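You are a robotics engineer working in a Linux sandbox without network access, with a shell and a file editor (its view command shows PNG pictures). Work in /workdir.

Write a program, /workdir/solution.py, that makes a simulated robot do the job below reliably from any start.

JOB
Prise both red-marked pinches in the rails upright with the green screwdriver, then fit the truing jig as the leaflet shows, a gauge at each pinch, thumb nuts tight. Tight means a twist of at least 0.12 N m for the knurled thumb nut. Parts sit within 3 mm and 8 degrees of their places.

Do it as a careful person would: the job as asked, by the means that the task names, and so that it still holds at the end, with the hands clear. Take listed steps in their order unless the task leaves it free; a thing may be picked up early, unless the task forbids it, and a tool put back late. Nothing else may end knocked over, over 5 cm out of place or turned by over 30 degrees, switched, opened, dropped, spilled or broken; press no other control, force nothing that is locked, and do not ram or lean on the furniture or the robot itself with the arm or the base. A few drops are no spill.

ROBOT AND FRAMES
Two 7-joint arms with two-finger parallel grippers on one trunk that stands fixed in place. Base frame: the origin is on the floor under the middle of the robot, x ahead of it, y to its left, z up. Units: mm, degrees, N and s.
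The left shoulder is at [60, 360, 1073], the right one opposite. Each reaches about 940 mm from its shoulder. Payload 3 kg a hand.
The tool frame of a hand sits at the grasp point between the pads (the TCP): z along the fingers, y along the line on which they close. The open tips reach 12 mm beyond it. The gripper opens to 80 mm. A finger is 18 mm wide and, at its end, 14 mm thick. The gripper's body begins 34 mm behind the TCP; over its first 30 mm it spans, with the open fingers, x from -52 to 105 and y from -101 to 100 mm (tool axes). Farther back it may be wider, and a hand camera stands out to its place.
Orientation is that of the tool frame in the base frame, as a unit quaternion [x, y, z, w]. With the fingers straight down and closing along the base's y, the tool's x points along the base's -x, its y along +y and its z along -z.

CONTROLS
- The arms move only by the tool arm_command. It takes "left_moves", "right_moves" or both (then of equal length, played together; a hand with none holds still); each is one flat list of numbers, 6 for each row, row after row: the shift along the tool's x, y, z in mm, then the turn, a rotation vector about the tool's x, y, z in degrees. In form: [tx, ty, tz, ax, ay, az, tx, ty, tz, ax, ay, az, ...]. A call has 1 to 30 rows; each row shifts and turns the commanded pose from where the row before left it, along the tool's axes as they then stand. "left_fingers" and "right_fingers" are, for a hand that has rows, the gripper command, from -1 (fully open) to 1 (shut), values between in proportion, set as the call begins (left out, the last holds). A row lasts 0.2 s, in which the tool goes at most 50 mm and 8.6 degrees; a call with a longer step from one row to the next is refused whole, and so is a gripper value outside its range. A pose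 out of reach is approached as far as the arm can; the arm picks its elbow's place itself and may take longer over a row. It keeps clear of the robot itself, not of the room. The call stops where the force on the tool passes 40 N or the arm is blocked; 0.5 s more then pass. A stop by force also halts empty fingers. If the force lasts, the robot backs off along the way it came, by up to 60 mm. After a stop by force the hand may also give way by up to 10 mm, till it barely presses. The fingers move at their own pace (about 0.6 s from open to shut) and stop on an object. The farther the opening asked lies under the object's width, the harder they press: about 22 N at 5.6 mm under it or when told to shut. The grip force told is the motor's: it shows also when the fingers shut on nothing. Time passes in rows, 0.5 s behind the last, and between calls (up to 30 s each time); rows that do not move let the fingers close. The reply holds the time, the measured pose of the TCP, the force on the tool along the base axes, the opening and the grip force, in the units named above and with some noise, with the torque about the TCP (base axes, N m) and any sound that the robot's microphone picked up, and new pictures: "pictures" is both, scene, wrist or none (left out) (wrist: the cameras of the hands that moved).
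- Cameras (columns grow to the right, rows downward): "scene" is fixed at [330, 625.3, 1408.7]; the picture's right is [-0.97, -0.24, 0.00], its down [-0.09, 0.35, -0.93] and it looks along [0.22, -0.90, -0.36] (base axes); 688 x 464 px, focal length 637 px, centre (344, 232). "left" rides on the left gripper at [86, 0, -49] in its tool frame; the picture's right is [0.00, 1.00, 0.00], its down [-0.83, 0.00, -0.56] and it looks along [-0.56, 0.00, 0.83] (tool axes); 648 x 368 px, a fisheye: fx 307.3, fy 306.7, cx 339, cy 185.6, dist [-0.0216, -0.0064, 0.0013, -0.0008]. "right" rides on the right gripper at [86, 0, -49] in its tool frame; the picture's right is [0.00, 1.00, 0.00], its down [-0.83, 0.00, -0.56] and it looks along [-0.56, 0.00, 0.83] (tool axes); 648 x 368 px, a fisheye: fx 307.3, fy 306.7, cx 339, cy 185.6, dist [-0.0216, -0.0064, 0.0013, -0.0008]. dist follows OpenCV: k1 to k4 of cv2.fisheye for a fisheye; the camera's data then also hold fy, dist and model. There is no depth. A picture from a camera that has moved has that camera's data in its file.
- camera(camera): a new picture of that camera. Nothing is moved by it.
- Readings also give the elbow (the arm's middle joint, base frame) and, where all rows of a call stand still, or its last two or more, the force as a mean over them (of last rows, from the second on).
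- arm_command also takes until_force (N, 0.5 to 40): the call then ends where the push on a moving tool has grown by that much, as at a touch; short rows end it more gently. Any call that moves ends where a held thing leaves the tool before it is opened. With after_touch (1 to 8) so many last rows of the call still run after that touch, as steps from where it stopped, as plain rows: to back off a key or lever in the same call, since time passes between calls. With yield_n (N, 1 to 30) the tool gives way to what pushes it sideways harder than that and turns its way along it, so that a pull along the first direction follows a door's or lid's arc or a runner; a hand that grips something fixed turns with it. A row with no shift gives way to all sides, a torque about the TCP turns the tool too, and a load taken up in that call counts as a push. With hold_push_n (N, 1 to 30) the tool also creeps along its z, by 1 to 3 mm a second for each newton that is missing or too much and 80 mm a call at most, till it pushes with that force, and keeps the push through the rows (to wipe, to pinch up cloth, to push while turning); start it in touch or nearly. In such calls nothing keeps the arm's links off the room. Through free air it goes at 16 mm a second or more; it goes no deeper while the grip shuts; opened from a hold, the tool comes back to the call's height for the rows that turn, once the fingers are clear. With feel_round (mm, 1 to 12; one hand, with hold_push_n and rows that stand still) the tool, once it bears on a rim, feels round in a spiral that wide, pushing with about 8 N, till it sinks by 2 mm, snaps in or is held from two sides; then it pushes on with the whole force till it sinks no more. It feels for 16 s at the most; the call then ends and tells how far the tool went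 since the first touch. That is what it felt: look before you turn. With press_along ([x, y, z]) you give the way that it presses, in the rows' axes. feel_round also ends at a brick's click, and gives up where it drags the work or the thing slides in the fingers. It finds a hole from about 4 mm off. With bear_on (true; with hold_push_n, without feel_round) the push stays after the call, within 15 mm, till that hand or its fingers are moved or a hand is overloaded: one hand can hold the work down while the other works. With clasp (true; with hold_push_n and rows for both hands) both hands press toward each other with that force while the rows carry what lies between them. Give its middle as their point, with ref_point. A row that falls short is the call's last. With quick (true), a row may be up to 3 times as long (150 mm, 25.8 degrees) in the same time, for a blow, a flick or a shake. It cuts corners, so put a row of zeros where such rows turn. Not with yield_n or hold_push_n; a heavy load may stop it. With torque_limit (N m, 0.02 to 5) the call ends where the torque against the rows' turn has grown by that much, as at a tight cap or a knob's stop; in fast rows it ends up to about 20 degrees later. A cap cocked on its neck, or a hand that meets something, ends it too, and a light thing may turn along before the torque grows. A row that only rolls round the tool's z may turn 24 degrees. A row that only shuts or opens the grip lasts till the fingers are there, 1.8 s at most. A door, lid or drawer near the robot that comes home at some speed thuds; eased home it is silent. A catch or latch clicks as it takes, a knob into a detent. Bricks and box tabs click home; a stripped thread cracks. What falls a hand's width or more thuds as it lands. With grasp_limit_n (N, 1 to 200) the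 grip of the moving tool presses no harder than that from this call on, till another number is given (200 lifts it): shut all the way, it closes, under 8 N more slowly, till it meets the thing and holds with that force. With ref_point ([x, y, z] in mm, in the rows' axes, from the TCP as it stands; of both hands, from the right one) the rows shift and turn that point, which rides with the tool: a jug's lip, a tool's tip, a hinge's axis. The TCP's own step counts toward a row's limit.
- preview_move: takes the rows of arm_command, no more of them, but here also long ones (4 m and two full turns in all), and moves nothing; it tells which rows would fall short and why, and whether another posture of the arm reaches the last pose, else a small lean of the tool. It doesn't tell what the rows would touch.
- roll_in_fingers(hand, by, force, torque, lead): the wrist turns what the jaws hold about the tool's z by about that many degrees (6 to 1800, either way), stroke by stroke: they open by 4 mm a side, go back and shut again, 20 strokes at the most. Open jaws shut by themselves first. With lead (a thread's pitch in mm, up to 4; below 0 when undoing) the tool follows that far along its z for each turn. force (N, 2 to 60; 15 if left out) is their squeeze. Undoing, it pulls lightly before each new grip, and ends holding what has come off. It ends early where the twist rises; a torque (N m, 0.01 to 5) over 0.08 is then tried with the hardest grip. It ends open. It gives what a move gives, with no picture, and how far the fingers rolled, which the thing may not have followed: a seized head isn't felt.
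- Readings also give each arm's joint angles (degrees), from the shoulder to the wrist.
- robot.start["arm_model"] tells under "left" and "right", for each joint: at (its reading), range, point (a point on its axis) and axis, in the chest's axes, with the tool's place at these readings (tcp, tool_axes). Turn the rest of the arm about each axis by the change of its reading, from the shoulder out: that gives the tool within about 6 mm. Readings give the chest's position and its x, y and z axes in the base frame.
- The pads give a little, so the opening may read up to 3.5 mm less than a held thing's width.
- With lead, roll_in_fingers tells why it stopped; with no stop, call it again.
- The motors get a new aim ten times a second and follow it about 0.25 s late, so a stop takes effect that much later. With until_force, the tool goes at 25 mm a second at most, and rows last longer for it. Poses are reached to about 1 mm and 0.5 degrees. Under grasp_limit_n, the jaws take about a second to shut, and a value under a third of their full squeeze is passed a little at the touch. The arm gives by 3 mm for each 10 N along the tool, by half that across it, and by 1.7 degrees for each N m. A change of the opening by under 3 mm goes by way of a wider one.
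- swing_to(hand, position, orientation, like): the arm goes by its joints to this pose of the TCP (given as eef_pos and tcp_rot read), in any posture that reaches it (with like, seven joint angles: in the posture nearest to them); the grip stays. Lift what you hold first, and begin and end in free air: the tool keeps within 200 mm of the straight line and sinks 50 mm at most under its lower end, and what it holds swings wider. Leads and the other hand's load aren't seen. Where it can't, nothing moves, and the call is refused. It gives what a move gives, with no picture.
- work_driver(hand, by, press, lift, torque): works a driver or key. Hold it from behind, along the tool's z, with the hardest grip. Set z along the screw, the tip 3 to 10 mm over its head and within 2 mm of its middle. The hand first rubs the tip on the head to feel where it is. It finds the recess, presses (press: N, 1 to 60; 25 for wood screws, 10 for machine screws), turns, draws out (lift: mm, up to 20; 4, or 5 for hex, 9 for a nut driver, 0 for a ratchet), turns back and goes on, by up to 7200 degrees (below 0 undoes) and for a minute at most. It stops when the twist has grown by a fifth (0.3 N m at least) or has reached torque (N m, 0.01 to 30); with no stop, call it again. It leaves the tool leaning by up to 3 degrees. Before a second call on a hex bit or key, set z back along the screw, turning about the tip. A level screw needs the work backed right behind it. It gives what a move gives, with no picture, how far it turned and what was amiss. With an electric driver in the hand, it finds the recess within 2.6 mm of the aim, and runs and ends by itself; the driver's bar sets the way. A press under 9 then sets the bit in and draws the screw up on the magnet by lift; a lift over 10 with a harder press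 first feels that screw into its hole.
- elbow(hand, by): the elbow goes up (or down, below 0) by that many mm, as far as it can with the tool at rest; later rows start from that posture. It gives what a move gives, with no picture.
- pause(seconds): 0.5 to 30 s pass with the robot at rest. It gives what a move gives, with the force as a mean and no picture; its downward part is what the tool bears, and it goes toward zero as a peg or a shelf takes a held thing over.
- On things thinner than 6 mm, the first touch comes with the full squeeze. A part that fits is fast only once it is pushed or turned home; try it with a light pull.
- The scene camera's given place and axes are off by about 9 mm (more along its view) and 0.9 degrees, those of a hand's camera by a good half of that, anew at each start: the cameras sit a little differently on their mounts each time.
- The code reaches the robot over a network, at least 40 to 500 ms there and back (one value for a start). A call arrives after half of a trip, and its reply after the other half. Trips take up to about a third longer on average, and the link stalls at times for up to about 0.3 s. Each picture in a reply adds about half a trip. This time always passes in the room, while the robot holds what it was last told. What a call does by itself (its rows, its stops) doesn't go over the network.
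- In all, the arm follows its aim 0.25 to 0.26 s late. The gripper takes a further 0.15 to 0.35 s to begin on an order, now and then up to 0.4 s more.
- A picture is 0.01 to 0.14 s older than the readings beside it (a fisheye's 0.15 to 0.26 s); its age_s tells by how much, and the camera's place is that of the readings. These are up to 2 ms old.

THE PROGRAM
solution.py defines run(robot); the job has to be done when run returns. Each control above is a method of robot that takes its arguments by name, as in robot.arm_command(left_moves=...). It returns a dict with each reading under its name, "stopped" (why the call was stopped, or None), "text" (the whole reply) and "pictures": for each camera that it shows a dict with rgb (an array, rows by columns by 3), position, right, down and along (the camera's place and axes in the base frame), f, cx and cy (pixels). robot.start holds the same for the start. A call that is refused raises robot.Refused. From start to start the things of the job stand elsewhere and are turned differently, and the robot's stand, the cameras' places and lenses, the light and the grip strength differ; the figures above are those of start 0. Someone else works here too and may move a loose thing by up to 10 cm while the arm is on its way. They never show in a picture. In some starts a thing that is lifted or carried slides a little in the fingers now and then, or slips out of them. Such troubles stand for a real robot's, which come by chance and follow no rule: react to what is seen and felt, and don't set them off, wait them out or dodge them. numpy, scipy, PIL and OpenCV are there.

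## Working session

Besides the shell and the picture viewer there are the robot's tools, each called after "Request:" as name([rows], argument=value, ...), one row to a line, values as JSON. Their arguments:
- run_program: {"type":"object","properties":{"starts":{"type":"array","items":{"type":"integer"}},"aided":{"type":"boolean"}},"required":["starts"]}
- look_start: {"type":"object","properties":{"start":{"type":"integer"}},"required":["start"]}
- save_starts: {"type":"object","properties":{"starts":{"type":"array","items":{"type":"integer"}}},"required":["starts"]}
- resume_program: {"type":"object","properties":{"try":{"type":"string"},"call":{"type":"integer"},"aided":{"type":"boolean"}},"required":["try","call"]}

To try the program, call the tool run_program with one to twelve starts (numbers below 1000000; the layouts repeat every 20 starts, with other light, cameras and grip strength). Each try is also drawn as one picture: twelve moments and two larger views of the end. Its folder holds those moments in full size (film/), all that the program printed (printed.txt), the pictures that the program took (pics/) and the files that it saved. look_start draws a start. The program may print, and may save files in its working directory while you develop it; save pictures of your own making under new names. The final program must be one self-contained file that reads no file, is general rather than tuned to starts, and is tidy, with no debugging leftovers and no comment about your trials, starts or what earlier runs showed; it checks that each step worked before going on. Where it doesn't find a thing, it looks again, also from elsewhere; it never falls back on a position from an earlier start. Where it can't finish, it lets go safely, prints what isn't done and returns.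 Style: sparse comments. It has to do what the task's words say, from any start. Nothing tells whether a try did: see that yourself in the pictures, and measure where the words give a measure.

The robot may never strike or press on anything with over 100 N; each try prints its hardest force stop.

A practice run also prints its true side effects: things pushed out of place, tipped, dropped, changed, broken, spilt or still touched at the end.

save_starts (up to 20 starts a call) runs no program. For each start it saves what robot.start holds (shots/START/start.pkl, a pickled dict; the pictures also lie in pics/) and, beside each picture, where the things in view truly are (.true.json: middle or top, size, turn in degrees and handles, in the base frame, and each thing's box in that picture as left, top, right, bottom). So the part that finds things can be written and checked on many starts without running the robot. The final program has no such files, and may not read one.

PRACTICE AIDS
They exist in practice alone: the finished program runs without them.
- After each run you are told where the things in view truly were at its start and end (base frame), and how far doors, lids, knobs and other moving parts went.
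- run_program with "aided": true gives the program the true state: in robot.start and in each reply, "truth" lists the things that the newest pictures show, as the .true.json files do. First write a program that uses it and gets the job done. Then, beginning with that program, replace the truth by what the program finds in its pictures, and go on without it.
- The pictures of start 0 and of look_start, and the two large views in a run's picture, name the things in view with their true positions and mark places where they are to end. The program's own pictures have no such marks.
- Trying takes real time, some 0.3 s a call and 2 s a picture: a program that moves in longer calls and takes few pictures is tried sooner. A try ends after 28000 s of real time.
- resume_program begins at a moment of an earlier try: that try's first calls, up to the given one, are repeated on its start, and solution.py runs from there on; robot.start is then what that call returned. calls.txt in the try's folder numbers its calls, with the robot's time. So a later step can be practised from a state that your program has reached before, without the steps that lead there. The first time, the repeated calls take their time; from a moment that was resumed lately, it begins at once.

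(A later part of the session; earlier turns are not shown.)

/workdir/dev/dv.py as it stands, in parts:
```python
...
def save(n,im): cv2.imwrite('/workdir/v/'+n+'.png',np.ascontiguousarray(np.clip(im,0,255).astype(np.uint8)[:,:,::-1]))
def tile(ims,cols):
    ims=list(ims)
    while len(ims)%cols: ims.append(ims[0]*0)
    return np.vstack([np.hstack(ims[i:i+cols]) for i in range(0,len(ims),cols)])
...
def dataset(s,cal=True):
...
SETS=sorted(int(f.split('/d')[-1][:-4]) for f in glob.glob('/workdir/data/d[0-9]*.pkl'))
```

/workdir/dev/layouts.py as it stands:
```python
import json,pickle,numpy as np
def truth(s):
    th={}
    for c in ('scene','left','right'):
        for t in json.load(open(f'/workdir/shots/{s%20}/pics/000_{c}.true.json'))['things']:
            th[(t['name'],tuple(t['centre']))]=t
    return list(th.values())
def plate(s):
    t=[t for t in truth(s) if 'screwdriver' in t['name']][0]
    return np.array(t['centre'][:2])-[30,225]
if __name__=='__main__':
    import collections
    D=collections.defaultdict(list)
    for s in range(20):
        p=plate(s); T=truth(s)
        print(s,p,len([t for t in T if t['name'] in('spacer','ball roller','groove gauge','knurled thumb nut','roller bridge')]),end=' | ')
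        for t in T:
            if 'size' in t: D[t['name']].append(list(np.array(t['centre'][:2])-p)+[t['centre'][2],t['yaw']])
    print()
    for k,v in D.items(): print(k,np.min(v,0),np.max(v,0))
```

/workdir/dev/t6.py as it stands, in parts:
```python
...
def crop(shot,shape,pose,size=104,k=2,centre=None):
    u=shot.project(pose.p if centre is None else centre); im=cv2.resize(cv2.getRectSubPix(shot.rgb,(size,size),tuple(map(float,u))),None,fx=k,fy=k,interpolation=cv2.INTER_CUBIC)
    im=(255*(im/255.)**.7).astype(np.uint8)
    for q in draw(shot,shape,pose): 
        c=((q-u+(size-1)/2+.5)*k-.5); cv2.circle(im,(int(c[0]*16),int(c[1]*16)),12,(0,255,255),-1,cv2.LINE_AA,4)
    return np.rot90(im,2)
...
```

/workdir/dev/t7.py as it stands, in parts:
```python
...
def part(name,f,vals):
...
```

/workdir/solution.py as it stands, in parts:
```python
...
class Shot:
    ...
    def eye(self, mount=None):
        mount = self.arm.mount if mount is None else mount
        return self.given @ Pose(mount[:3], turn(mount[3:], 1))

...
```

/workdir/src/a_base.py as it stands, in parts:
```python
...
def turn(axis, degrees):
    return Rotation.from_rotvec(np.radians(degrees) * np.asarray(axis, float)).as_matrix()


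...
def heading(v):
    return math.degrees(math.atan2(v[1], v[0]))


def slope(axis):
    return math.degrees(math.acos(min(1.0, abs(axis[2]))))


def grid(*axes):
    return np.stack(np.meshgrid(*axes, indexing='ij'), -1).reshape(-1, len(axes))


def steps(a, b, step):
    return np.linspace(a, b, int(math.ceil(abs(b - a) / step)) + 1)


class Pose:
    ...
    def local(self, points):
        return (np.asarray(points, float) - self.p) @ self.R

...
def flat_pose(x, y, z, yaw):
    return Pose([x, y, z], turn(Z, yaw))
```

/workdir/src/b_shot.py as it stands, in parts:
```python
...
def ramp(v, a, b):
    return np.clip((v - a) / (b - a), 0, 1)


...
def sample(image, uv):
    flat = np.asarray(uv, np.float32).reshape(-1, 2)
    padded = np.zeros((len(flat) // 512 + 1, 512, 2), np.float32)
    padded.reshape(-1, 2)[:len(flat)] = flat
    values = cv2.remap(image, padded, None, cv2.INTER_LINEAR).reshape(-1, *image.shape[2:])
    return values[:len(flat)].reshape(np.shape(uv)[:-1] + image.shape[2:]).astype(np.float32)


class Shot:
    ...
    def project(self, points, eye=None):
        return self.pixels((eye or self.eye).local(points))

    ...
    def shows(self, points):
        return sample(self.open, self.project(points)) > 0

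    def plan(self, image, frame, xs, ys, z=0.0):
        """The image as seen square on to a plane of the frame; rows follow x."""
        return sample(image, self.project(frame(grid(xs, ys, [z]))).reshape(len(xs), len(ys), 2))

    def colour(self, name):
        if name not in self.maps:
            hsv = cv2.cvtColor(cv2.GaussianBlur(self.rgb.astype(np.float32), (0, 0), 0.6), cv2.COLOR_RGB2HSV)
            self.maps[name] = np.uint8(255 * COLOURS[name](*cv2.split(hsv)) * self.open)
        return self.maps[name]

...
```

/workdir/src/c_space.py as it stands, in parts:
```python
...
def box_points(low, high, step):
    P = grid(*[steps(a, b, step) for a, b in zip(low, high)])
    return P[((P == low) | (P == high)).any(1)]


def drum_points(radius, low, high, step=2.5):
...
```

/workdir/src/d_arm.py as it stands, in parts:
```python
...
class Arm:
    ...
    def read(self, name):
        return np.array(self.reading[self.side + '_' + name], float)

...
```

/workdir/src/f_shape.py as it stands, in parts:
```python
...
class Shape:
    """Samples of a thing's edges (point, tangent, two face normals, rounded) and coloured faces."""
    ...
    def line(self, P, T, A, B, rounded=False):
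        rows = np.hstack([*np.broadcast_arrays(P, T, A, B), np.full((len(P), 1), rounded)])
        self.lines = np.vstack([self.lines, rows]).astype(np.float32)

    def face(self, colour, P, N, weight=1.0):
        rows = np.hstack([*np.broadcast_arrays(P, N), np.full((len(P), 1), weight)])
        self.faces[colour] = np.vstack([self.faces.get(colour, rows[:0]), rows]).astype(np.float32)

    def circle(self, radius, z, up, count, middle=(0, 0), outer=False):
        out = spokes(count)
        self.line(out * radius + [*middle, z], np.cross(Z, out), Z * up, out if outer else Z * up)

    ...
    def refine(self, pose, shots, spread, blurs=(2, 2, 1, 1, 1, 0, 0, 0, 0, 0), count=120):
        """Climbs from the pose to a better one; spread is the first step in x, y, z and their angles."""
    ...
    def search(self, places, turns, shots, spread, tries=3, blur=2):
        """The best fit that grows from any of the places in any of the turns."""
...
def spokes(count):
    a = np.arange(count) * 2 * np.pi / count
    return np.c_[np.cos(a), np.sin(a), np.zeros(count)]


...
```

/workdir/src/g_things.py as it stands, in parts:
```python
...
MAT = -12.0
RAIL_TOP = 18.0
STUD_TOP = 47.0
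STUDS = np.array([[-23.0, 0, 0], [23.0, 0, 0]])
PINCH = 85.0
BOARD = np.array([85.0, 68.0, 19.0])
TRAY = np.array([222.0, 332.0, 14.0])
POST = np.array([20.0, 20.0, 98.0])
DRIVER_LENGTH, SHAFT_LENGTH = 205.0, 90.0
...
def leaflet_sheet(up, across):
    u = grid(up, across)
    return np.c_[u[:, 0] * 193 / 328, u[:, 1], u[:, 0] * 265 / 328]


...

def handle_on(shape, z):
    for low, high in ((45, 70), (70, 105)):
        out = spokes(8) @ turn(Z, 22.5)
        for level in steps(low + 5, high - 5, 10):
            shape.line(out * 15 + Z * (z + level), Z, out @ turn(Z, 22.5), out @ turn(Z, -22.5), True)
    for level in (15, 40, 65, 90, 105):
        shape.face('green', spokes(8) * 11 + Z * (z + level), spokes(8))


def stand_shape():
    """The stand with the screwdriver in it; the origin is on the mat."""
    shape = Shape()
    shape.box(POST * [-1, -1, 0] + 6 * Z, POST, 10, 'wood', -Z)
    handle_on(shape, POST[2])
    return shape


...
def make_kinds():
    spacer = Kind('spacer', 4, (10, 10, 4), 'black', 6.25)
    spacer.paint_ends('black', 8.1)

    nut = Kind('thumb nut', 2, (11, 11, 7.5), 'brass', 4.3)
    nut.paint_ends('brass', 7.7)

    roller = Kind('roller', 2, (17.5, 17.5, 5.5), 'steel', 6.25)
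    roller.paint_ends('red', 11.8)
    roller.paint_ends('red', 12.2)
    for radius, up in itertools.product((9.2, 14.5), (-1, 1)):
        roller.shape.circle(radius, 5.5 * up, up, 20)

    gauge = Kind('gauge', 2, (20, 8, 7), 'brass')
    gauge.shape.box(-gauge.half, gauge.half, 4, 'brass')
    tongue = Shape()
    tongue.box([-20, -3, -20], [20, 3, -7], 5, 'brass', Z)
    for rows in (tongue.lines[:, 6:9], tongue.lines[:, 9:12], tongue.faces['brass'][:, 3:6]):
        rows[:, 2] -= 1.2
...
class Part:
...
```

View /workdir/v/a.png

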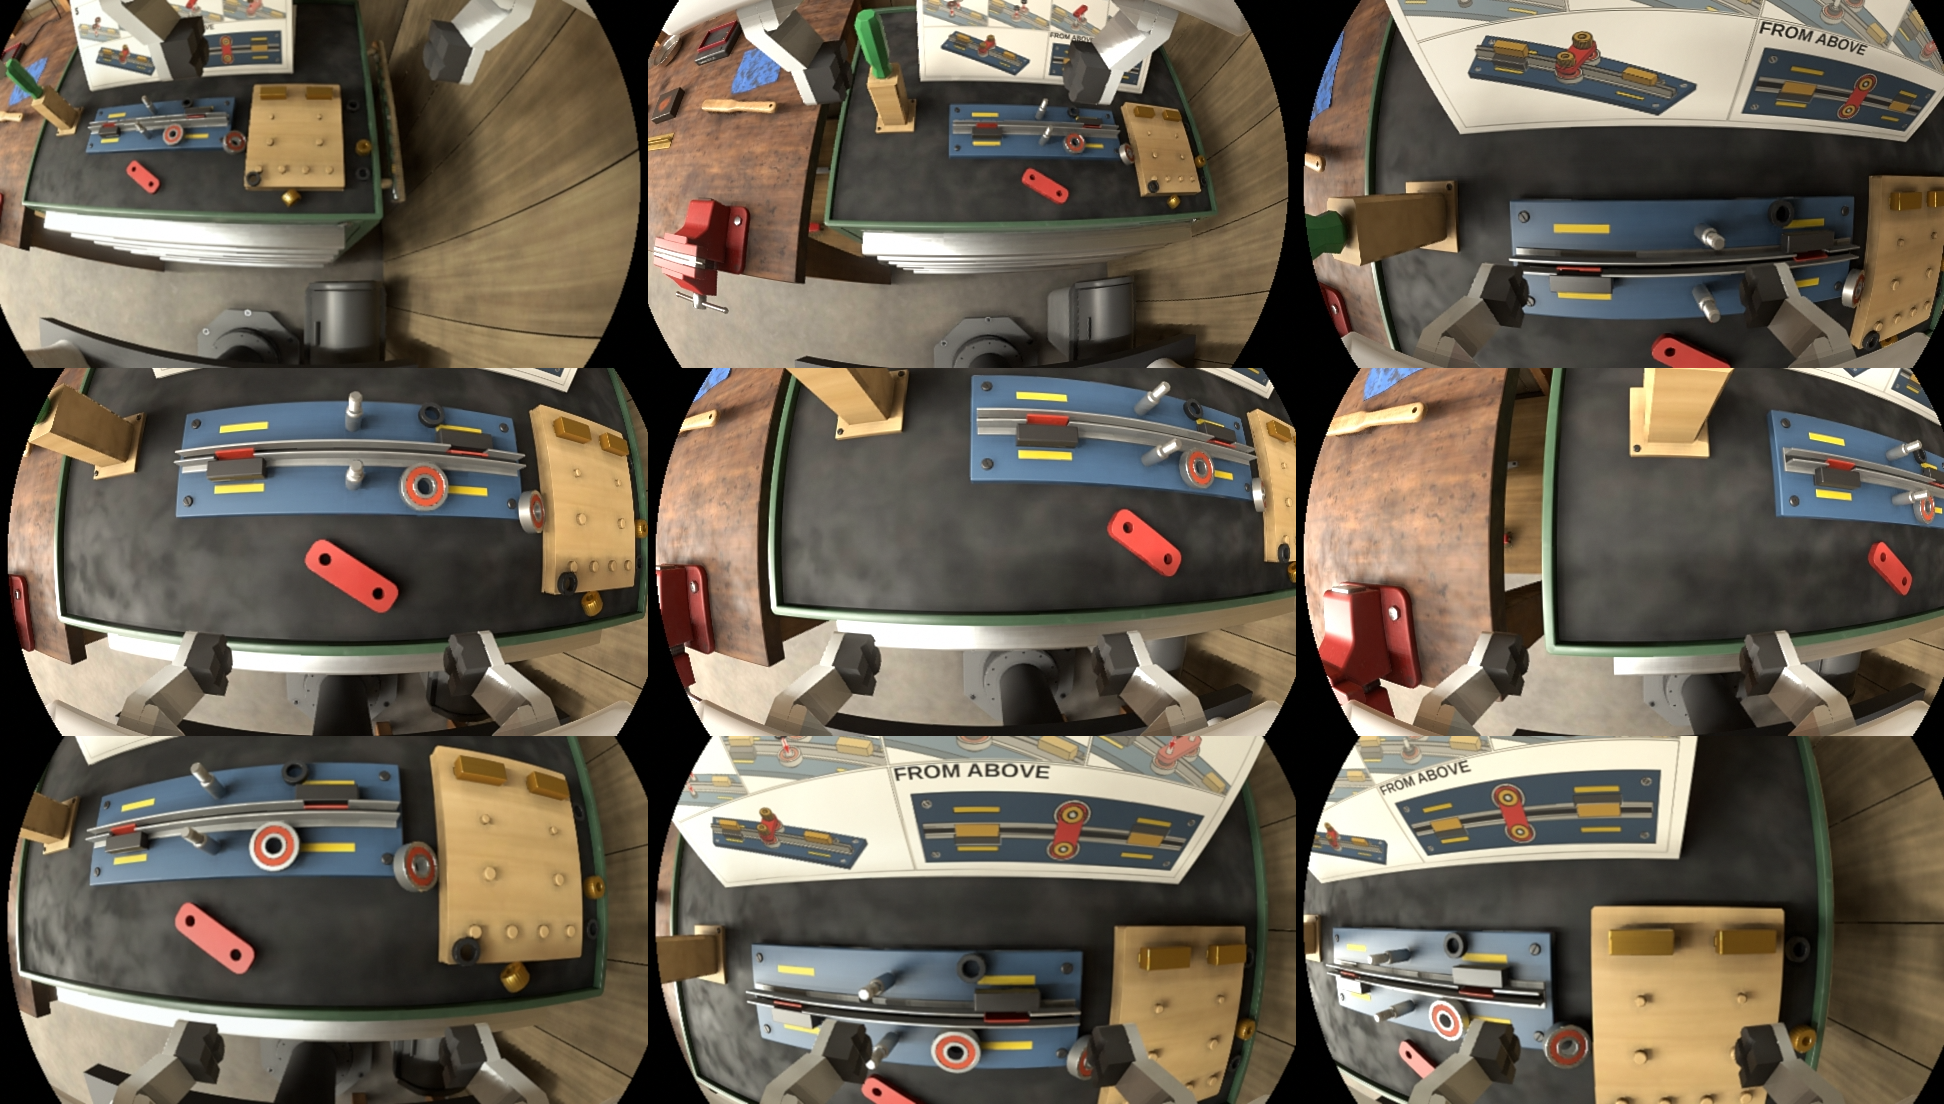

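```bash
cd /workdir; python3 - <<'E'
import re
p='src/g_things.py'; s=open(p).read()
s=s.replace("POST = np.array([20.0, 20.0, 98.0])","POST = np.array([18.0, 18.0, 100.0])")
s=s.replace("""def handle_on(shape, z):
    for low, high in ((45, 70), (70, 105)):
        out = spokes(8) @ turn(Z, 22.5)
        for level in steps(low + 5, high - 5, 10):
            shape.line(out * 15 + Z * (z + level), Z, out @ turn(Z, 22.5), out @ turn(Z, -22.5), True)
    for level in (15, 40, 65, 90, 105):
        shape.face('green', spokes(8) * 11 + Z * (z + level), spokes(8))
""","""def handle_on(shape, z):
    out = spokes(8) @ turn(Z, 22.5)
    for level in steps(50, 100, 8):
        shape.line(out * 15 + Z * (z + level), Z, out @ turn(Z, 22.5), out @ turn(Z, -22.5), True)
    for level in (15, 40, 65, 90, 105):
        shape.face('green', spokes(8) * 10 + Z * (z + level), spokes(8))
""")
s=s.replace("""    shape.box(POST * [-1, -1, 0] + 6 * Z, POST, 10, 'wood', -Z)
    handle_on(shape, POST[2])""","""    shape.box(POST * [-1, -1, 0] + 6 * Z, POST, 10, 'wood', -Z)
    shape.line(np.vstack([grid([30], steps(-25, 25, 10), [6]), grid([-30], steps(-25, 25, 10), [6])]), Y, Z, Z)
    shape.line(np.vstack([grid(steps(-25, 25, 10), [30], [6]), grid(steps(-25, 25, 10), [-30], [6])]), X, Z, Z)
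    handle_on(shape, 98)""")
s=s.replace("'black', 6.25)","'black', 6.0)").replace("'steel', 6.25)","'steel', 6.0)").replace("'brass', 4.3)","'brass', 4.5)").replace("(9.2, 14.5)","(9.0, 14.0)")
open(p,'w').write(s)
E
cat > dev/t10.py <<'E'
from t6 import *
ims=[]
for s in (20,23,31):
    S,plate,T=dataset(s); V=[x for x in S if x.tag=='sd']
    ss,st=stand_shape().refine(plate@Pose([30,225,MAT]),V,[3,3,0,0,0,3]); print(s,round(ss,2),plate.local(st.p),heading(st.R[:,0]))
    if s!=31: ims+=[crop(x,stand_shape(),st,220,2.5,st.p+90*Z) for x in V]
save('a',tile(ims,3))
E
cd dev; python3 t10.py
```

```text
20 0.34 [ 30.16 225.19 -12.  ] 0.09176375607155646
23 0.32 [ 29.71 224.83 -12.  ] -0.33862557843836033
31 0.31 [ 30.04 224.89 -12.  ] 0.11300159720883461
```

View /workdir/v/a.png

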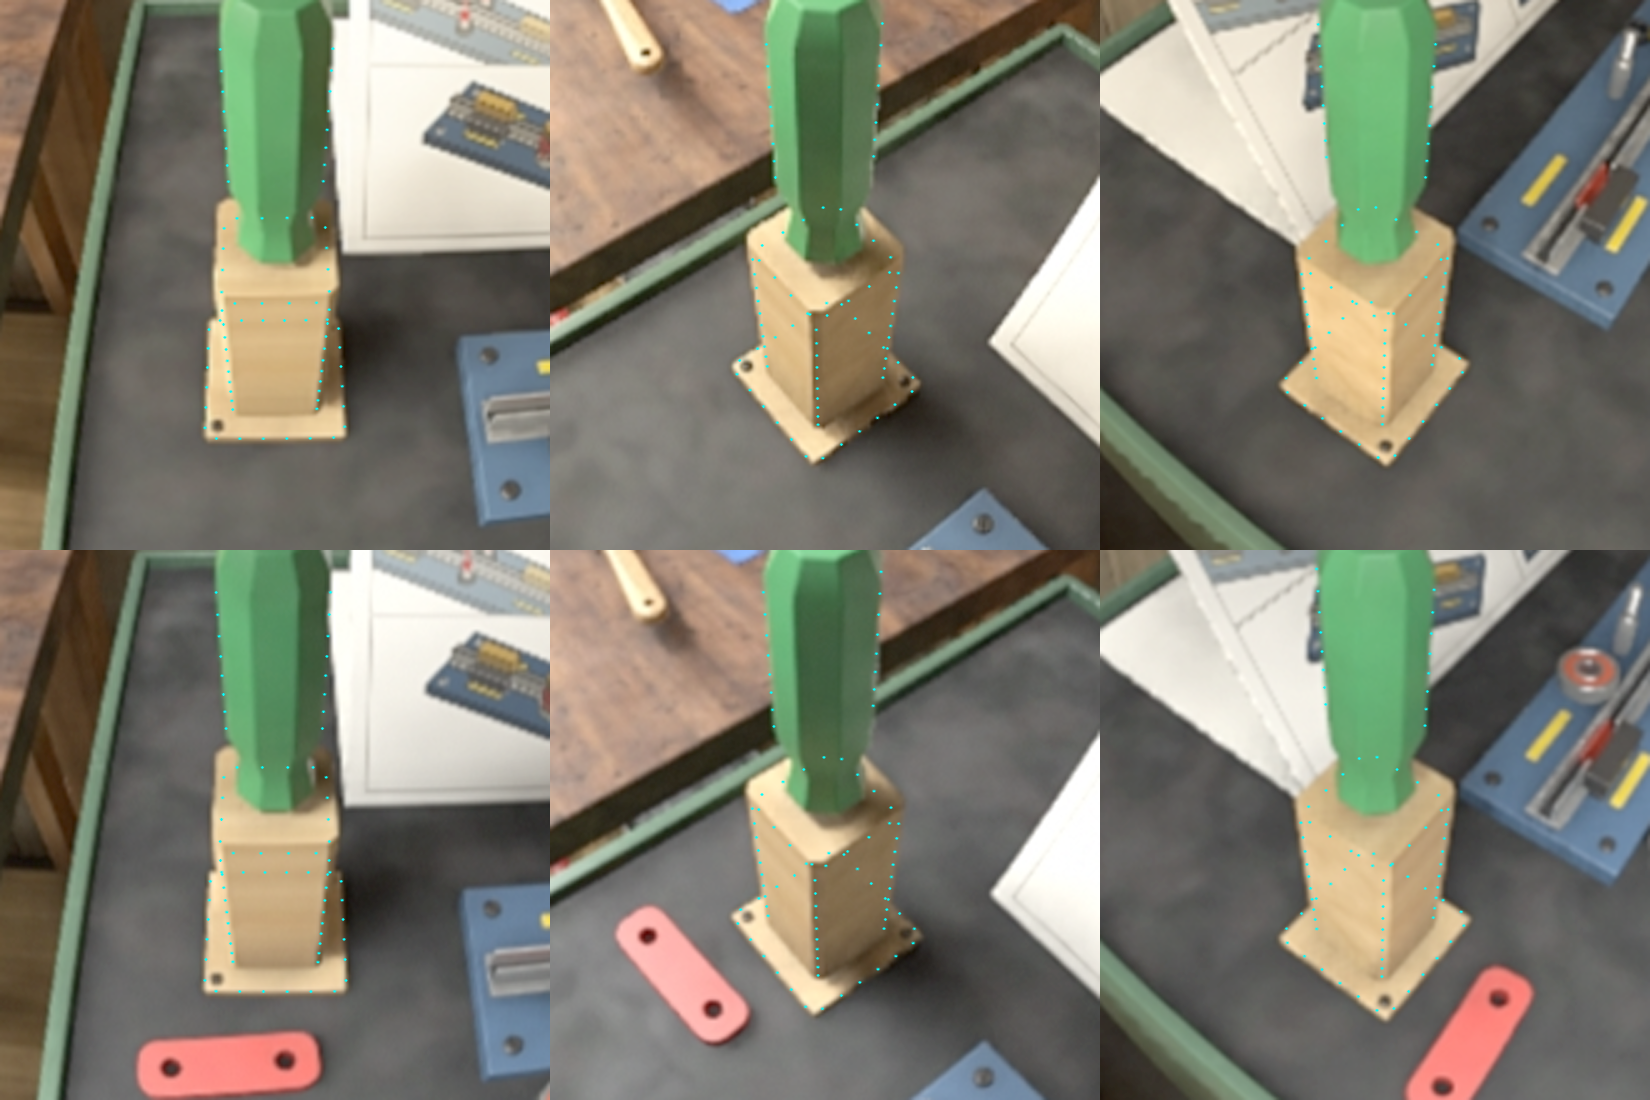

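```bash
cd /workdir; sed -i 's/POST = np.array(\[18.0, 18.0, 100.0\])/POST = np.array([18.5, 18.5, 103.0])/' src/g_things.py
python3 - <<'E'
p='/workdir/src/b_shot.py'; s=open(p).read()
s=s.replace('''    def plan(self''','''    def worth(self, points):
        """How good a view this is of the points: near, from above, and not hidden by the fingers."""
        ray = self.eye.p - points
        distance = np.linalg.norm(ray, axis=-1)
        return self.shows(points) * ramp(ray[..., 2] / distance, 0.5, 0.9) * (200 / distance) ** 2

    def plan(self''')
open(p,'w').write(s)
E
cat > src/h_site.py <<'E'


# ---------------------------------------------------------------- the work place

def plate_points():
    boxes = [([-45, -140, MAT], [45, 140, 0]), ([-10, -132, 0], [10, 132, 3]), ([-5, -132, 0], [5, 132, RAIL_TOP]),
             ([-18.5, PINCH - 21, 0], [-6, PINCH + 21, 17]), ([6, -PINCH - 21, 0], [18.5, 21 - PINCH, 17])]
    stud = np.vstack([drum_points(5.7, 0, 27), drum_points(4, 27, STUD_TOP)])
    screws = [drum_points(4, 0, 1) + p for p in grid([-33, 33], [-128, 128], [0])]
    return np.vstack([box_points(*b, 2.5) for b in boxes] + [stud + p for p in STUDS] + screws)


def board_points():
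    pegs = [(5, -63, y) for y in (-49, -16.3, 16.3, 49)] + [(r, x, y) for r, x in ((5, -20.5), (3, 22)) for y in (-35, 35)]
    return np.vstack([box_points(BOARD * [-1, -1, 0], BOARD, 2.5)] +
                     [drum_points(r, 0, 6) + [x, y, BOARD[2]] for r, x, y in pegs])


def tray_points():
    x, y, z = TRAY
    return np.vstack([box_points(*b, 3) * [s, s, 1] for s in (-1, 1)
                      for b in (([x, -y, 0], [x + 8, y, z]), ([-x, y, 0], [x, y + 8, z]))])


def leaflet_points():
    sheet = leaflet_sheet(steps(0, 328, 6), steps(-211, 211, 6))
    back = [grid(steps(0, 200, 6), steps(-211, 211, 6), [6]), grid([200], steps(-211, 211, 8), steps(0, 260, 8))]
    return np.vstack([sheet] + back)


def stand_points():
    return np.vstack([box_points([-30, -30, 0], [30, 30, 6], 2.5), box_points(POST * [-1, -1, 0], POST, 3)])


CLOUDS = {'plate': plate_points(), 'board': board_points(), 'tray': tray_points(),
          'leaflet': leaflet_points(), 'stand': stand_points()}


class Site:
    """What is known of the bench: the poses of its fixed things, the parts, and the pictures taken."""

    def __init__(self):
        self.fixed, self.parts, self.shots = {}, [], []

    @property
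    def plate(self):
        return self.fixed['plate']

    @property
    def floor(self):
        return self.plate.p[2] + MAT

    def points(self, without=None):
        clouds = [pose(CLOUDS[name]) for name, pose in self.fixed.items()]
        return np.vstack(clouds + [part.points() for part in self.parts if part is not without])

    def level(self, points):
        """The height of the flat support under the points."""
        on = lambda name, half: (np.abs(self.fixed[name].local(points)[..., :2]) < half).all(-1)
        return self.floor - MAT * on('plate', [45, 140]) + BOARD[2] * on('board', BOARD[:2])

    def spots(self, step, inset=8):
        """Places all over the supports, where a part might lie."""
        x, y = TRAY[:2] - inset
        P = self.fixed['tray'](grid(steps(-x, x, step), steps(-y, y, step), [0]))
        behind = self.fixed['leaflet'].local(P)
        P = P[(behind[:, 0] < 0) | (np.abs(behind[:, 1]) > 210)]
        P[:, 2] = self.level(P)
        return P


# ---------------------------------------------------------------- finding the parts

def best_views(shots, point, count, size=15):
    around = point + size * np.vstack([spokes(4), [0, 0, 0]])
    worths = np.array([shot.worth(around).min() for shot in shots])
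    return [shots[i] for i in np.argsort(-worths)[:count] if worths[i] > 0]


def votes(shots, places, measure):
    """The mean of measure(shot, places) over the shots, each by its worth."""
    total, weight = np.zeros(len(places)), np.full(len(places), 0.2)
    for shot in shots:
        worth = shot.worth(places)
        seen = worth > 0.1
        if seen.any():
            total[seen] += worth[seen] * measure(shot, places[seen])
            weight[seen] += worth[seen]
    return total / weight


def peaks(places, values, least, apart, count):
    order = np.argsort(-values)[:(values > least).sum()]
    while len(order) and count:
        yield places[order[0]]
        order, count = order[np.linalg.norm(places[order, :2] - places[order[0], :2], axis=1) > apart], count - 1


def colour_hints(shots, spots, colour):
    patch = 6 * np.vstack([spokes(6), [0, 0, 0]])
    places = np.vstack([spots + Z * z for z in (9, 22)])
    values = votes(shots, places, lambda shot, P: sample(shot.colour(colour), shot.project(P[:, None] + patch)).mean(1))
    return list(peaks(places, values, 50, 20, 12))


def ring_hints(shots, spots, turns, height):
    probe = Shape()
    probe.circle(10, 4, 1, 12)
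    probe.circle(6, 4, 1, 8)
    probe.circle(10, -4, -1, 12)
    probe.face('black', spokes(4) * 8, Z)
    probe.face('black', spokes(4) * 8, -Z)
    places, values = spots + Z * height, []
    for R in turns:
        def measure(shot, P):
            return probe.score(P, np.broadcast_to(R, (len(P), 3, 3)), [shot], 1)
        values.append(votes(shots, places, measure))
    return list(peaks(places, np.max(values, 0), 0.05, 12, 14))


def tilts(angle, count, sweep=360):
    return [turn(Z, a) @ turn(X, angle) for a in np.arange(count) * sweep / count]


def lying_turns(kind):
    if kind.round:
        return np.array([np.eye(3)] + tilts(15, 6) + tilts(32, 10) + tilts(65, 12) + tilts(90, 8, 180))
    if kind is GAUGE:
        return np.array(tilts(0, 15, 180) + tilts(90, 24) + tilts(180, 12, 180))
    return np.array(tilts(0, 18, 180) + tilts(90, 12, 180))


def fit_part(site, kind, near, shots, reach=6):
    """The part of this kind that best explains what the shots show near the point."""
    offsets = steps(-reach, reach, 3)
    places = [near[0], near[1], site.level(near)] + grid(offsets, offsets, steps(3, 23, 4))
    score, pose = kind.shape.search(places, lying_turns(kind), shots, [1.5, 1.5, 2, 6, 6, 0 if kind.round else 5])
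    return Part(kind, pose, score)
E
cat > dev/t11.py <<'E'
from dv import *
import sys
NAMES={'spacer':SPACER,'ball roller':ROLLER,'knurled thumb nut':NUT,'groove gauge':GAUGE,'roller bridge':BRIDGE}
def mksite(s):
    S,plate,T=dataset(s); site=Site(); L=layouts.truth(s)
    g=lambda n:[t for t in L if n in t['name']][0]
    b,l=g('board'),g('leaflet'); z=plate.p[2]+MAT
    site.fixed=dict(plate=plate,board=flat_pose(*b['centre'][:2],z,b['yaw']+90),tray=plate@Pose([81,-19.5,MAT]),leaflet=flat_pose(*l['centre'][:2],z,l['yaw']+90)@Pose([-96.5,0,0]),stand=plate@Pose([30,225,MAT]))
    site.shots=[x for x in S if x.tag in('sur','cal','over')]
    P=[(NAMES[t['name']],np.array(t['centre'],float),t) for t in L if t['name'] in NAMES]
    return site,S,P
if __name__=='__main__':
  for s in SETS:
    site,S,P=mksite(s); t=time.time()
    H={'brass':colour_hints(site.shots,site.spots(4),'brass'),'red':colour_hints(site.shots,site.spots(4),'red')}; t1=time.time()
    H['ring']=ring_hints(site.shots,site.spots(2),[np.eye(3)],4); t2=time.time()
    out=[]
    for k,c,tr in P:
        h=np.array(H['ring' if k is SPACER else 'brass' if k in(NUT,GAUGE) else 'red']); d=np.linalg.norm(h[:,:2]-c[:2],axis=1)
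        out.append('%s#%d:%.0f'%(k.name[0],d.argmin(),d.min()))
    print(s,{k:len(v) for k,v in H.items()},'%.1f %.1f'%(t1-t,t2-t1),' '.join(sorted(out)))
E
cd dev; python3 t11.py
```

```text
20 {'brass': 12, 'red': 12, 'ring': 14} 0.7 3.1 b#0:11 g#1:5 g#3:11 r#6:7 r#7:5 s#0:1 s#1:1 s#2:1 s#3:2 t#2:5 t#4:3
21 {'brass': 12, 'red': 12, 'ring': 14} 0.6 2.2 b#1:9 g#2:9 g#5:9 r#5:10 r#6:6 s#0:0 s#1:1 s#2:0 s#3:1 t#0:4 t#4:5
22 {'brass': 9, 'red': 12, 'ring': 14} 0.7 2.5 b#1:8 g#3:7 g#4:7 r#5:9 r#7:8 s#0:0 s#1:0 s#1:253 s#2:1 t#0:3 t#2:4
23 {'brass': 12, 'red': 12, 'ring': 14} 0.5 2.0 b#2:6 g#1:5 g#3:12 r#6:10 r#7:6 s#0:1 s#10:85 s#1:0 s#2:1 t#2:4 t#5:4
25 {'brass': 11, 'red': 12, 'ring': 14} 0.7 2.5 b#1:11 g#0:1 g#3:8 r#4:10 r#7:9 s#0:1 s#1:1 s#2:1 s#3:1 t#1:3 t#2:3
26 {'brass': 12, 'red': 12, 'ring': 14} 0.5 2.0 b#2:7 g#2:8 g#3:10 r#5:6 r#6:5 s#0:2 s#1:0 s#2:1 s#3:1 t#0:3 t#4:2
27 {'brass': 12, 'red': 12, 'ring': 14} 0.6 2.1 b#1:8 g#1:2 g#2:1 r#6:9 r#7:8 s#0:1 s#1:1 s#2:1 s#3:1 t#0:4 t#3:3
28 {'brass': 12, 'red': 12, 'ring': 14} 0.6 2.2 b#3:9 g#11:8 g#3:9 r#5:10 r#6:9 s#0:0 s#1:1 s#2:1 s#3:1 t#0:3 t#5:5
30 {'brass': 12, 'red': 12, 'ring': 14} 0.6 2.2 b#0:4 g#2:10 g#4:8 r#3:8 r#6:10 s#0:0 s#1:1 s#2:1 s#3:1 t#0:4 t#5:3
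31 {'brass': 12, 'red': 12, 'ring': 14} 0.6 2.2 b#1:8 g#0:6 g#1:8 r#5:7 r#6:8 s#0:0 s#1:2 s#2:1 s#3:1 t#4:3 t#5:5
```

```bash
cd /workdir; python3 - <<'E'
p='/workdir/src/h_site.py'; s=open(p).read()
a=s.index('def colour_hints'); 
s=s[:a]+'''def colour_votes(shots, places, colour):
    patch = 6 * np.vstack([spokes(6), [0, 0, 0]])
    return votes(shots, places, lambda shot, P: sample(shot.colour(colour), shot.project(P[:, None] + patch)).mean(1) / 255)


def ring_votes(shots, places, turns):
    probe = Shape()
    for radius, up, count in ((10, 1, 12), (6, 1, 8), (10, -1, 12), (6, -1, 8)):
        probe.circle(radius, 4 * up, up, count)
        probe.face('black', spokes(2) * 8 + 4 * up * Z, Z * up)
    return np.max([votes(shots, places, lambda shot, P: probe.score(P, np.tile(R, (len(P), 1, 1)), [shot], 1))
                   for R in turns], 0)


def blob_middle(places, values, start, radius):
    for _ in range(5):
        near = np.linalg.norm(places[:, :2] - start[:2], axis=1) < radius
        start = np.average(places[near], 0, values[near] ** 2 + 1e-9)
    return start


def tilts(angle, count, sweep=360):
    return [turn(Z, a) @ turn(X, angle) for a in np.arange(count) * sweep / count]


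def lying_turns(kind):
    """The ways in which a part can lie: flat, and otherwise."""
    if kind.round:
        return tilts(0, 1), tilts(15, 6) + tilts(32, 10) + tilts(65, 12) + tilts(90, 8, 180)
    if kind is GAUGE:
        return tilts(0, 15, 180), tilts(90, 24) + tilts(180, 12, 180) + tilts(35, 18)
    return tilts(0, 18, 180), tilts(90, 12, 180) + tilts(25, 24)


def fit_part(site, kind, near, shots, reach=6):
    """The part of this kind that best explains what the shots show near the point."""
    offsets, best = steps(-reach, reach, 3), None
    for turns in lying_turns(kind):
        lowest = min((kind.cloud @ R[2]).max() for R in turns)
        places = [near[0], near[1], site.level(near) + lowest] + grid(offsets, offsets, steps(0, 15, 5))
        score, pose = kind.shape.search(places, np.array(turns), shots, [1.5, 1.5, 2, 6, 6, 0 if kind.round else 5])
        if not best or score > best.score:
            best = Part(kind, pose, score)
    return best
'''
s=s.replace('''    order = np.argsort(-values)[:(values > least).sum()]
    while len(order) and count:
        yield places[order[0]]
        order, count = order[np.linalg.norm(places[order, :2] - places[order[0], :2], axis=1) > apart], count - 1
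''','''    order = np.argsort(-values)[:(values > least).sum()]
    while len(order) and count:
        yield places[order[0]]
        order, count = order[np.linalg.norm(places[order, :2] - places[order[0], :2], axis=1) > apart], count - 1
''')
open(p,'w').write(s)
E
cat > dev/t12.py <<'E'
from t11 import *
def err(part,P):
    c=part.pose.p+(part.pose.R[:,2]*-6.5 if part.kind is GAUGE else 0)
    k,t,tr=min(P,key=lambda p:np.linalg.norm(p[1]-c)); d=np.linalg.norm(t-c)
    return (k.name[0].upper() if k is part.kind else k.name[0]) if d<12 else '-',d,slope(part.pose.R[:,2]),tr['tilt']
if __name__=='__main__':
  for s in SETS[int(sys.argv[1])::2]:
    site,S,P=mksite(s); t=time.time(); out=[]; found=[]
    spots=site.spots(4); places=np.vstack([spots+Z*z for z in(9,22)])
    for colour,kinds in(('red',(BRIDGE,ROLLER)),('brass',(GAUGE,NUT)),('ring',(SPACER,))):
        if colour=='ring': places=site.spots(2)+4*Z; values=ring_votes(site.shots,places,[np.eye(3)])
        else: values=colour_votes(site.shots,places,colour)
        for h in peaks(places,values,.2 if colour!='ring' else .05,20 if colour!='ring' else 12,12 if colour!='ring' else 7):
            if any(np.linalg.norm((p.points()-h)[:,:2],axis=1).min()<8 for p in found): continue
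            fits=[]
            for k in kinds:
                c=blob_middle(places,values,h,k.half[0]+4) if colour!='ring' else h
                V=best_views(site.shots,c,3,k.half[0])
                if len(V)>=2: fits.append(fit_part(site,k,c,V,3 if colour=='ring' else 6))
            if not fits: continue
            b=max(fits,key=lambda p:p.score); e=err(b,P)
            v=values[np.argmin(np.linalg.norm(places-h,axis=1))]
            out.append('%s%s[v%.2f %s d%.1f t%.0f/%d]'%(b.kind.name[0],e[0],v,'/'.join('%.2f'%f.score for f in fits),e[1],e[2],e[3]) if e[0]!='-' else '-[v%.2f %.2f]'%(v,b.score))
            if b.score>.2: found.append(b)
    print(s,'%.0fs'%(time.time()-t),' '.join(out),flush=True)
E
cd dev; export OMP_NUM_THREADS=1; python3 t12.py 0 > o0 & python3 t12.py 1 > o1; wait; cat o0 o1
```

```text
20 17s bB[v0.97 0.76/0.21 d1.4 t2/0] -[v0.61 0.04] rR[v0.51 -0.20/0.58 d0.8 t6/5] rR[v0.45 -0.21/0.44 d0.3 t33/29] -[v0.38 0.03] -[v0.36 0.04] -[v0.31 0.03] gG[v0.89 0.50/0.26 d2.1 t6/0] gG[v0.86 0.38/0.34 d1.1 t5/0] tT[v0.83 -0.18/0.18 d0.5 t86/90] tT[v0.78 -0.14/0.36 d1.0 t5/0] -[v0.30 0.05] -[v0.29 -0.01] -[v0.28 -0.04] -[v0.25 -0.20] gG[v0.25 0.51/0.26 d2.3 t6/0] sS[v0.47 0.62 d0.2 t2/0] sS[v0.37 0.63 d0.5 t2/0] sS[v0.34 0.53 d0.6 t2/0] sS[v0.34 0.41 d0.4 t8/0] -[v0.15 0.18] -[v0.15 0.39] -[v0.15 0.39]
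22 13s bB[v0.94 0.79/0.23 d0.9 t6/0] -[v0.60 0.01] rR[v0.51 -0.19/0.69 d0.9 t2/0] rR[v0.49 -0.09/0.65 d0.4 t2/0] tT[v0.72 -0.15/0.20 d1.2 t7/0] gG[v0.61 0.11/-0.00 d1.4 t6/0] tT[v0.57 -0.18/0.10 d2.0 t14/0] gG[v0.53 0.09/0.01 d1.0 t4/0] gG[v0.46 0.22/0.15 d0.9 t4/0] -[v0.27 -0.05] gG[v0.24 0.09/0.01 d0.9 t3/0] sS[v0.55 0.55 d0.6 t3/0] sS[v0.49 0.56 d0.2 t1/0] sS[v0.37 0.60 d0.4 t5/0] -[v0.15 0.54] sS[v0.15 0.24 d10.3 t50/0] -[v0.14 0.12] -[v0.14 0.43]
25 14s bB[v0.92 0.79/0.31 d1.1 t1/0] rR[v0.61 -0.13/0.53 d1.1 t25/26] -[v0.60 0.11] rR[v0.55 -0.23/0.61 d0.7 t5/0] -[v0.75 0.46] tT[v0.74 -0.16/0.22 d2.3 t14/0] tT[v0.70 -0.22/0.18 d0.7 t1/0] gG[v0.69 0.32/0.15 d1.7 t7/0] -[v0.42 0.44] -[v0.28 -0.01] -[v0.22 -0.12] -[v0.20 -0.09] sS[v0.54 0.59 d0.3 t3/0] sS[v0.47 0.61 d0.4 t2/0] sS[v0.44 0.62 d0.3 t2/0] sS[v0.41 0.64 d0.7 t1/180] -[v0.16 0.54] -[v0.14 0.12] -[v0.14 0.44]
27 14s bB[v0.91 0.78/0.16 d1.3 t3/0] -[v0.59 0.12] rR[v0.53 -0.21/0.64 d0.5 t1/0] rR[v0.52 -0.08/0.73 d1.0 t1/0] -[v0.35 -0.06] tT[v0.74 -0.09/0.19 d1.2 t4/0] -[v0.71 0.38] gG[v0.62 0.27/0.17 d0.6 t1/0] tT[v0.57 -0.13/0.13 d0.6 t88/90] -[v0.48 0.39] -[v0.28 -0.09] tT[v0.28 -0.09/0.19 d1.2 t4/0] -[v0.26 -0.25] sS[v0.40 0.44 d0.6 t3/0] sS[v0.40 0.49 d0.8 t3/0] sS[v0.39 0.56 d1.1 t3/0] -[v0.24 0.37] -[v0.18 0.16] -[v0.18 0.32]
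30 14s bB[v0.97 0.82/0.24 d1.1 t3/0] rR[v0.62 -0.16/0.67 d0.1 t1/0] -[v0.62 0.00] rR[v0.50 -0.20/0.53 d1.2 t26/26] -[v0.30 -0.07] tT[v0.82 -0.01/0.31 d1.6 t15/0] -[v0.75 0.36] -[v0.64 0.35] tT[v0.61 -0.12/0.21 d0.3 t4/0] -[v0.28 -0.01] -[v0.27 0.34] -[v0.22 -0.11] -[v0.22 -0.08] sS[v0.59 0.61 d0.2 t2/0] sS[v0.52 0.65 d0.7 t4/180] sS[v0.41 0.50 d0.8 t3/0] sS[v0.40 0.51 d0.6 t9/0] -[v0.19 0.31] -[v0.18 0.15] -[v0.16 0.19]
21 15s bB[v0.85 0.68/0.05 d1.0 t5/0] -[v0.57 0.11] rR[v0.48 -0.29/0.47 d0.7 t18/18] rR[v0.47 -0.18/0.54 d1.0 t18/17] -[v0.27 -0.08] tT[v0.61 -0.22/0.05 d1.5 t15/0] gG[v0.55 0.12/0.03 d2.4 t7/0] tg[v0.52 0.12/0.15 d6.8 t86/0] -[v0.49 0.15] tT[v0.49 -0.25/-0.07 d1.7 t78/90] gG[v0.47 0.12/-0.01 d2.5 t7/0] -[v0.26 -0.01] tT[v0.23 -0.22/0.05 d1.5 t15/0] -[v0.22 0.37] -[v0.21 -0.08] sS[v0.50 0.53 d0.4 t2/0] sS[v0.44 0.54 d0.6 t1/0] sS[v0.42 0.58 d0.2 t9/180] sS[v0.36 0.35 d0.6 t5/180] -[v0.18 0.19] -[v0.17 0.32]
23 15s bB[v0.87 0.77/0.25 d1.1 t7/0] -[v0.62 0.04] rR[v0.56 -0.25/0.66 d0.6 t5/5] rR[v0.48 -0.26/0.72 d1.1 t1/0] -[v0.32 -0.03] -[v0.83 0.47] gG[v0.81 0.47/0.23 d1.6 t5/0] tT[v0.73 -0.19/0.32 d1.6 t15/0] -[v0.71 0.46] gG[v0.69 0.47/0.28 d1.5 t5/0] tT[v0.63 -0.12/0.15 d1.3 t8/0] -[v0.42 -0.17] tT[v0.42 -0.13/0.15 d1.0 t8/0] -[v0.41 -0.18] -[v0.39 -0.18] -[v0.39 0.06] sS[v0.50 0.57 d0.3 t1/0] sS[v0.48 0.51 d0.6 t1/0] sS[v0.39 0.39 d1.0 t1/0] -[v0.20 0.30] -[v0.18 0.15] -[v0.16 0.20] -[v0.16 0.14]
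26 13s bB[v0.89 0.70/0.13 d1.1 t1/0] -[v0.62 0.07] rR[v0.52 -0.24/0.49 d1.1 t22/23] rR[v0.51 -0.23/0.52 d0.3 t22/23] tT[v0.85 -0.04/0.30 d0.8 t2/0] gG[v0.84 0.48/0.44 d1.9 t4/0] gG[v0.69 0.50/0.34 d0.9 t2/0] tT[v0.67 -0.22/0.18 d0.8 t5/0] -[v0.29 -0.01] -[v0.25 -0.06] tT[v0.23 -0.22/0.18 d0.8 t5/0] -[v0.22 -0.07] sS[v0.50 0.60 d0.7 t3/0] sS[v0.43 0.53 d1.0 t2/0] sS[v0.42 0.55 d0.4 t15/0] sS[v0.36 0.46 d0.7 t4/0] -[v0.19 0.29] -[v0.17 0.26] -[v0.17 0.17]
28 15s bB[v0.94 0.69/0.22 d1.1 t2/0] -[v0.69 0.17] rR[v0.60 -0.22/0.58 d0.4 t1/0] rR[v0.60 0.13/0.74 d0.9 t1/0] bB[v0.36 0.69/0.22 d1.1 t2/0] tT[v0.69 -0.22/0.08 d0.8 t21/0] gG[v0.59 0.25/0.24 d1.0 t3/0] -[v0.53 -0.23] tT[v0.53 -0.15/0.11 d0.8 t16/9] gG[v0.52 0.24/0.10 d1.0 t7/0] -[v0.50 -0.14] -[v0.49 -0.23] -[v0.48 -0.11] -[v0.46 -0.22] sS[v0.55 0.59 d0.4 t2/0] sS[v0.46 0.50 d0.8 t3/0] sS[v0.41 0.57 d1.0 t3/0] sS[v0.39 0.56 d1.5 t11/0] -[v0.15 0.28] -[v0.15 0.56] -[v0.14 0.43]
31 17s bB[v0.93 0.76/0.19 d1.3 t0/0] -[v0.62 0.09] rR[v0.59 -0.09/0.67 d1.1 t0/0] bB[v0.53 0.76/0.67 d1.1 t0/0] -[v0.46 0.01] bB[v0.42 0.76/0.67 d1.3 t0/0] tg[v0.86 0.44/0.53 d3.6 t87/0] -[v0.86 0.55] tg[v0.81 0.46/0.57 d11.0 t88/0] tT[v0.71 -0.14/0.17 d0.6 t86/90] tT[v0.66 -0.15/0.03 d3.3 t81/90] tg[v0.37 0.44/0.51 d3.6 t87/0] -[v0.29 -0.11] -[v0.27 -0.08] tg[v0.24 0.44/0.55 d6.6 t87/0] tT[v0.23 -0.15/0.03 d3.3 t81/90] -[v0.23 0.53] sS[v0.40 0.51 d0.6 t4/0] sS[v0.39 0.50 d0.8 t5/0] sS[v0.34 0.58 d1.4 t4/0] sS[v0.27 0.42 d0.7 t3/0] -[v0.18 0.15] -[v0.16 0.33] -[v0.15 0.30]
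```

```bash
cd /workdir/dev; cat > t13.py <<'E'
from t11 import *
ims=[]
for s in (21,22,28,31,27,20):
    site,S,P=mksite(s)
    for k,c,t in P:
        if k in(NUT,GAUGE):
            V=[x for x in S if x.tag[0]=='close' and x.tag[2]==t['centre']][:1]+best_views(site.shots,c,2)
            for x in V[:2]:
                u=tuple(map(float,x.project(c))); n=int(56*307/np.linalg.norm(x.eye.p-c))
                a=cv2.resize(cv2.getRectSubPix(x.rgb,(n,n),u),(120,120),interpolation=cv2.INTER_CUBIC)
                b=cv2.resize(cv2.getRectSubPix(x.colour('brass'),(n,n),u),(120,120))
                ims.append(np.hstack([a,np.dstack([b]*3)]))
save('a',tile(ims,8))
E
python3 t13.py
```

```text
(no output)
```

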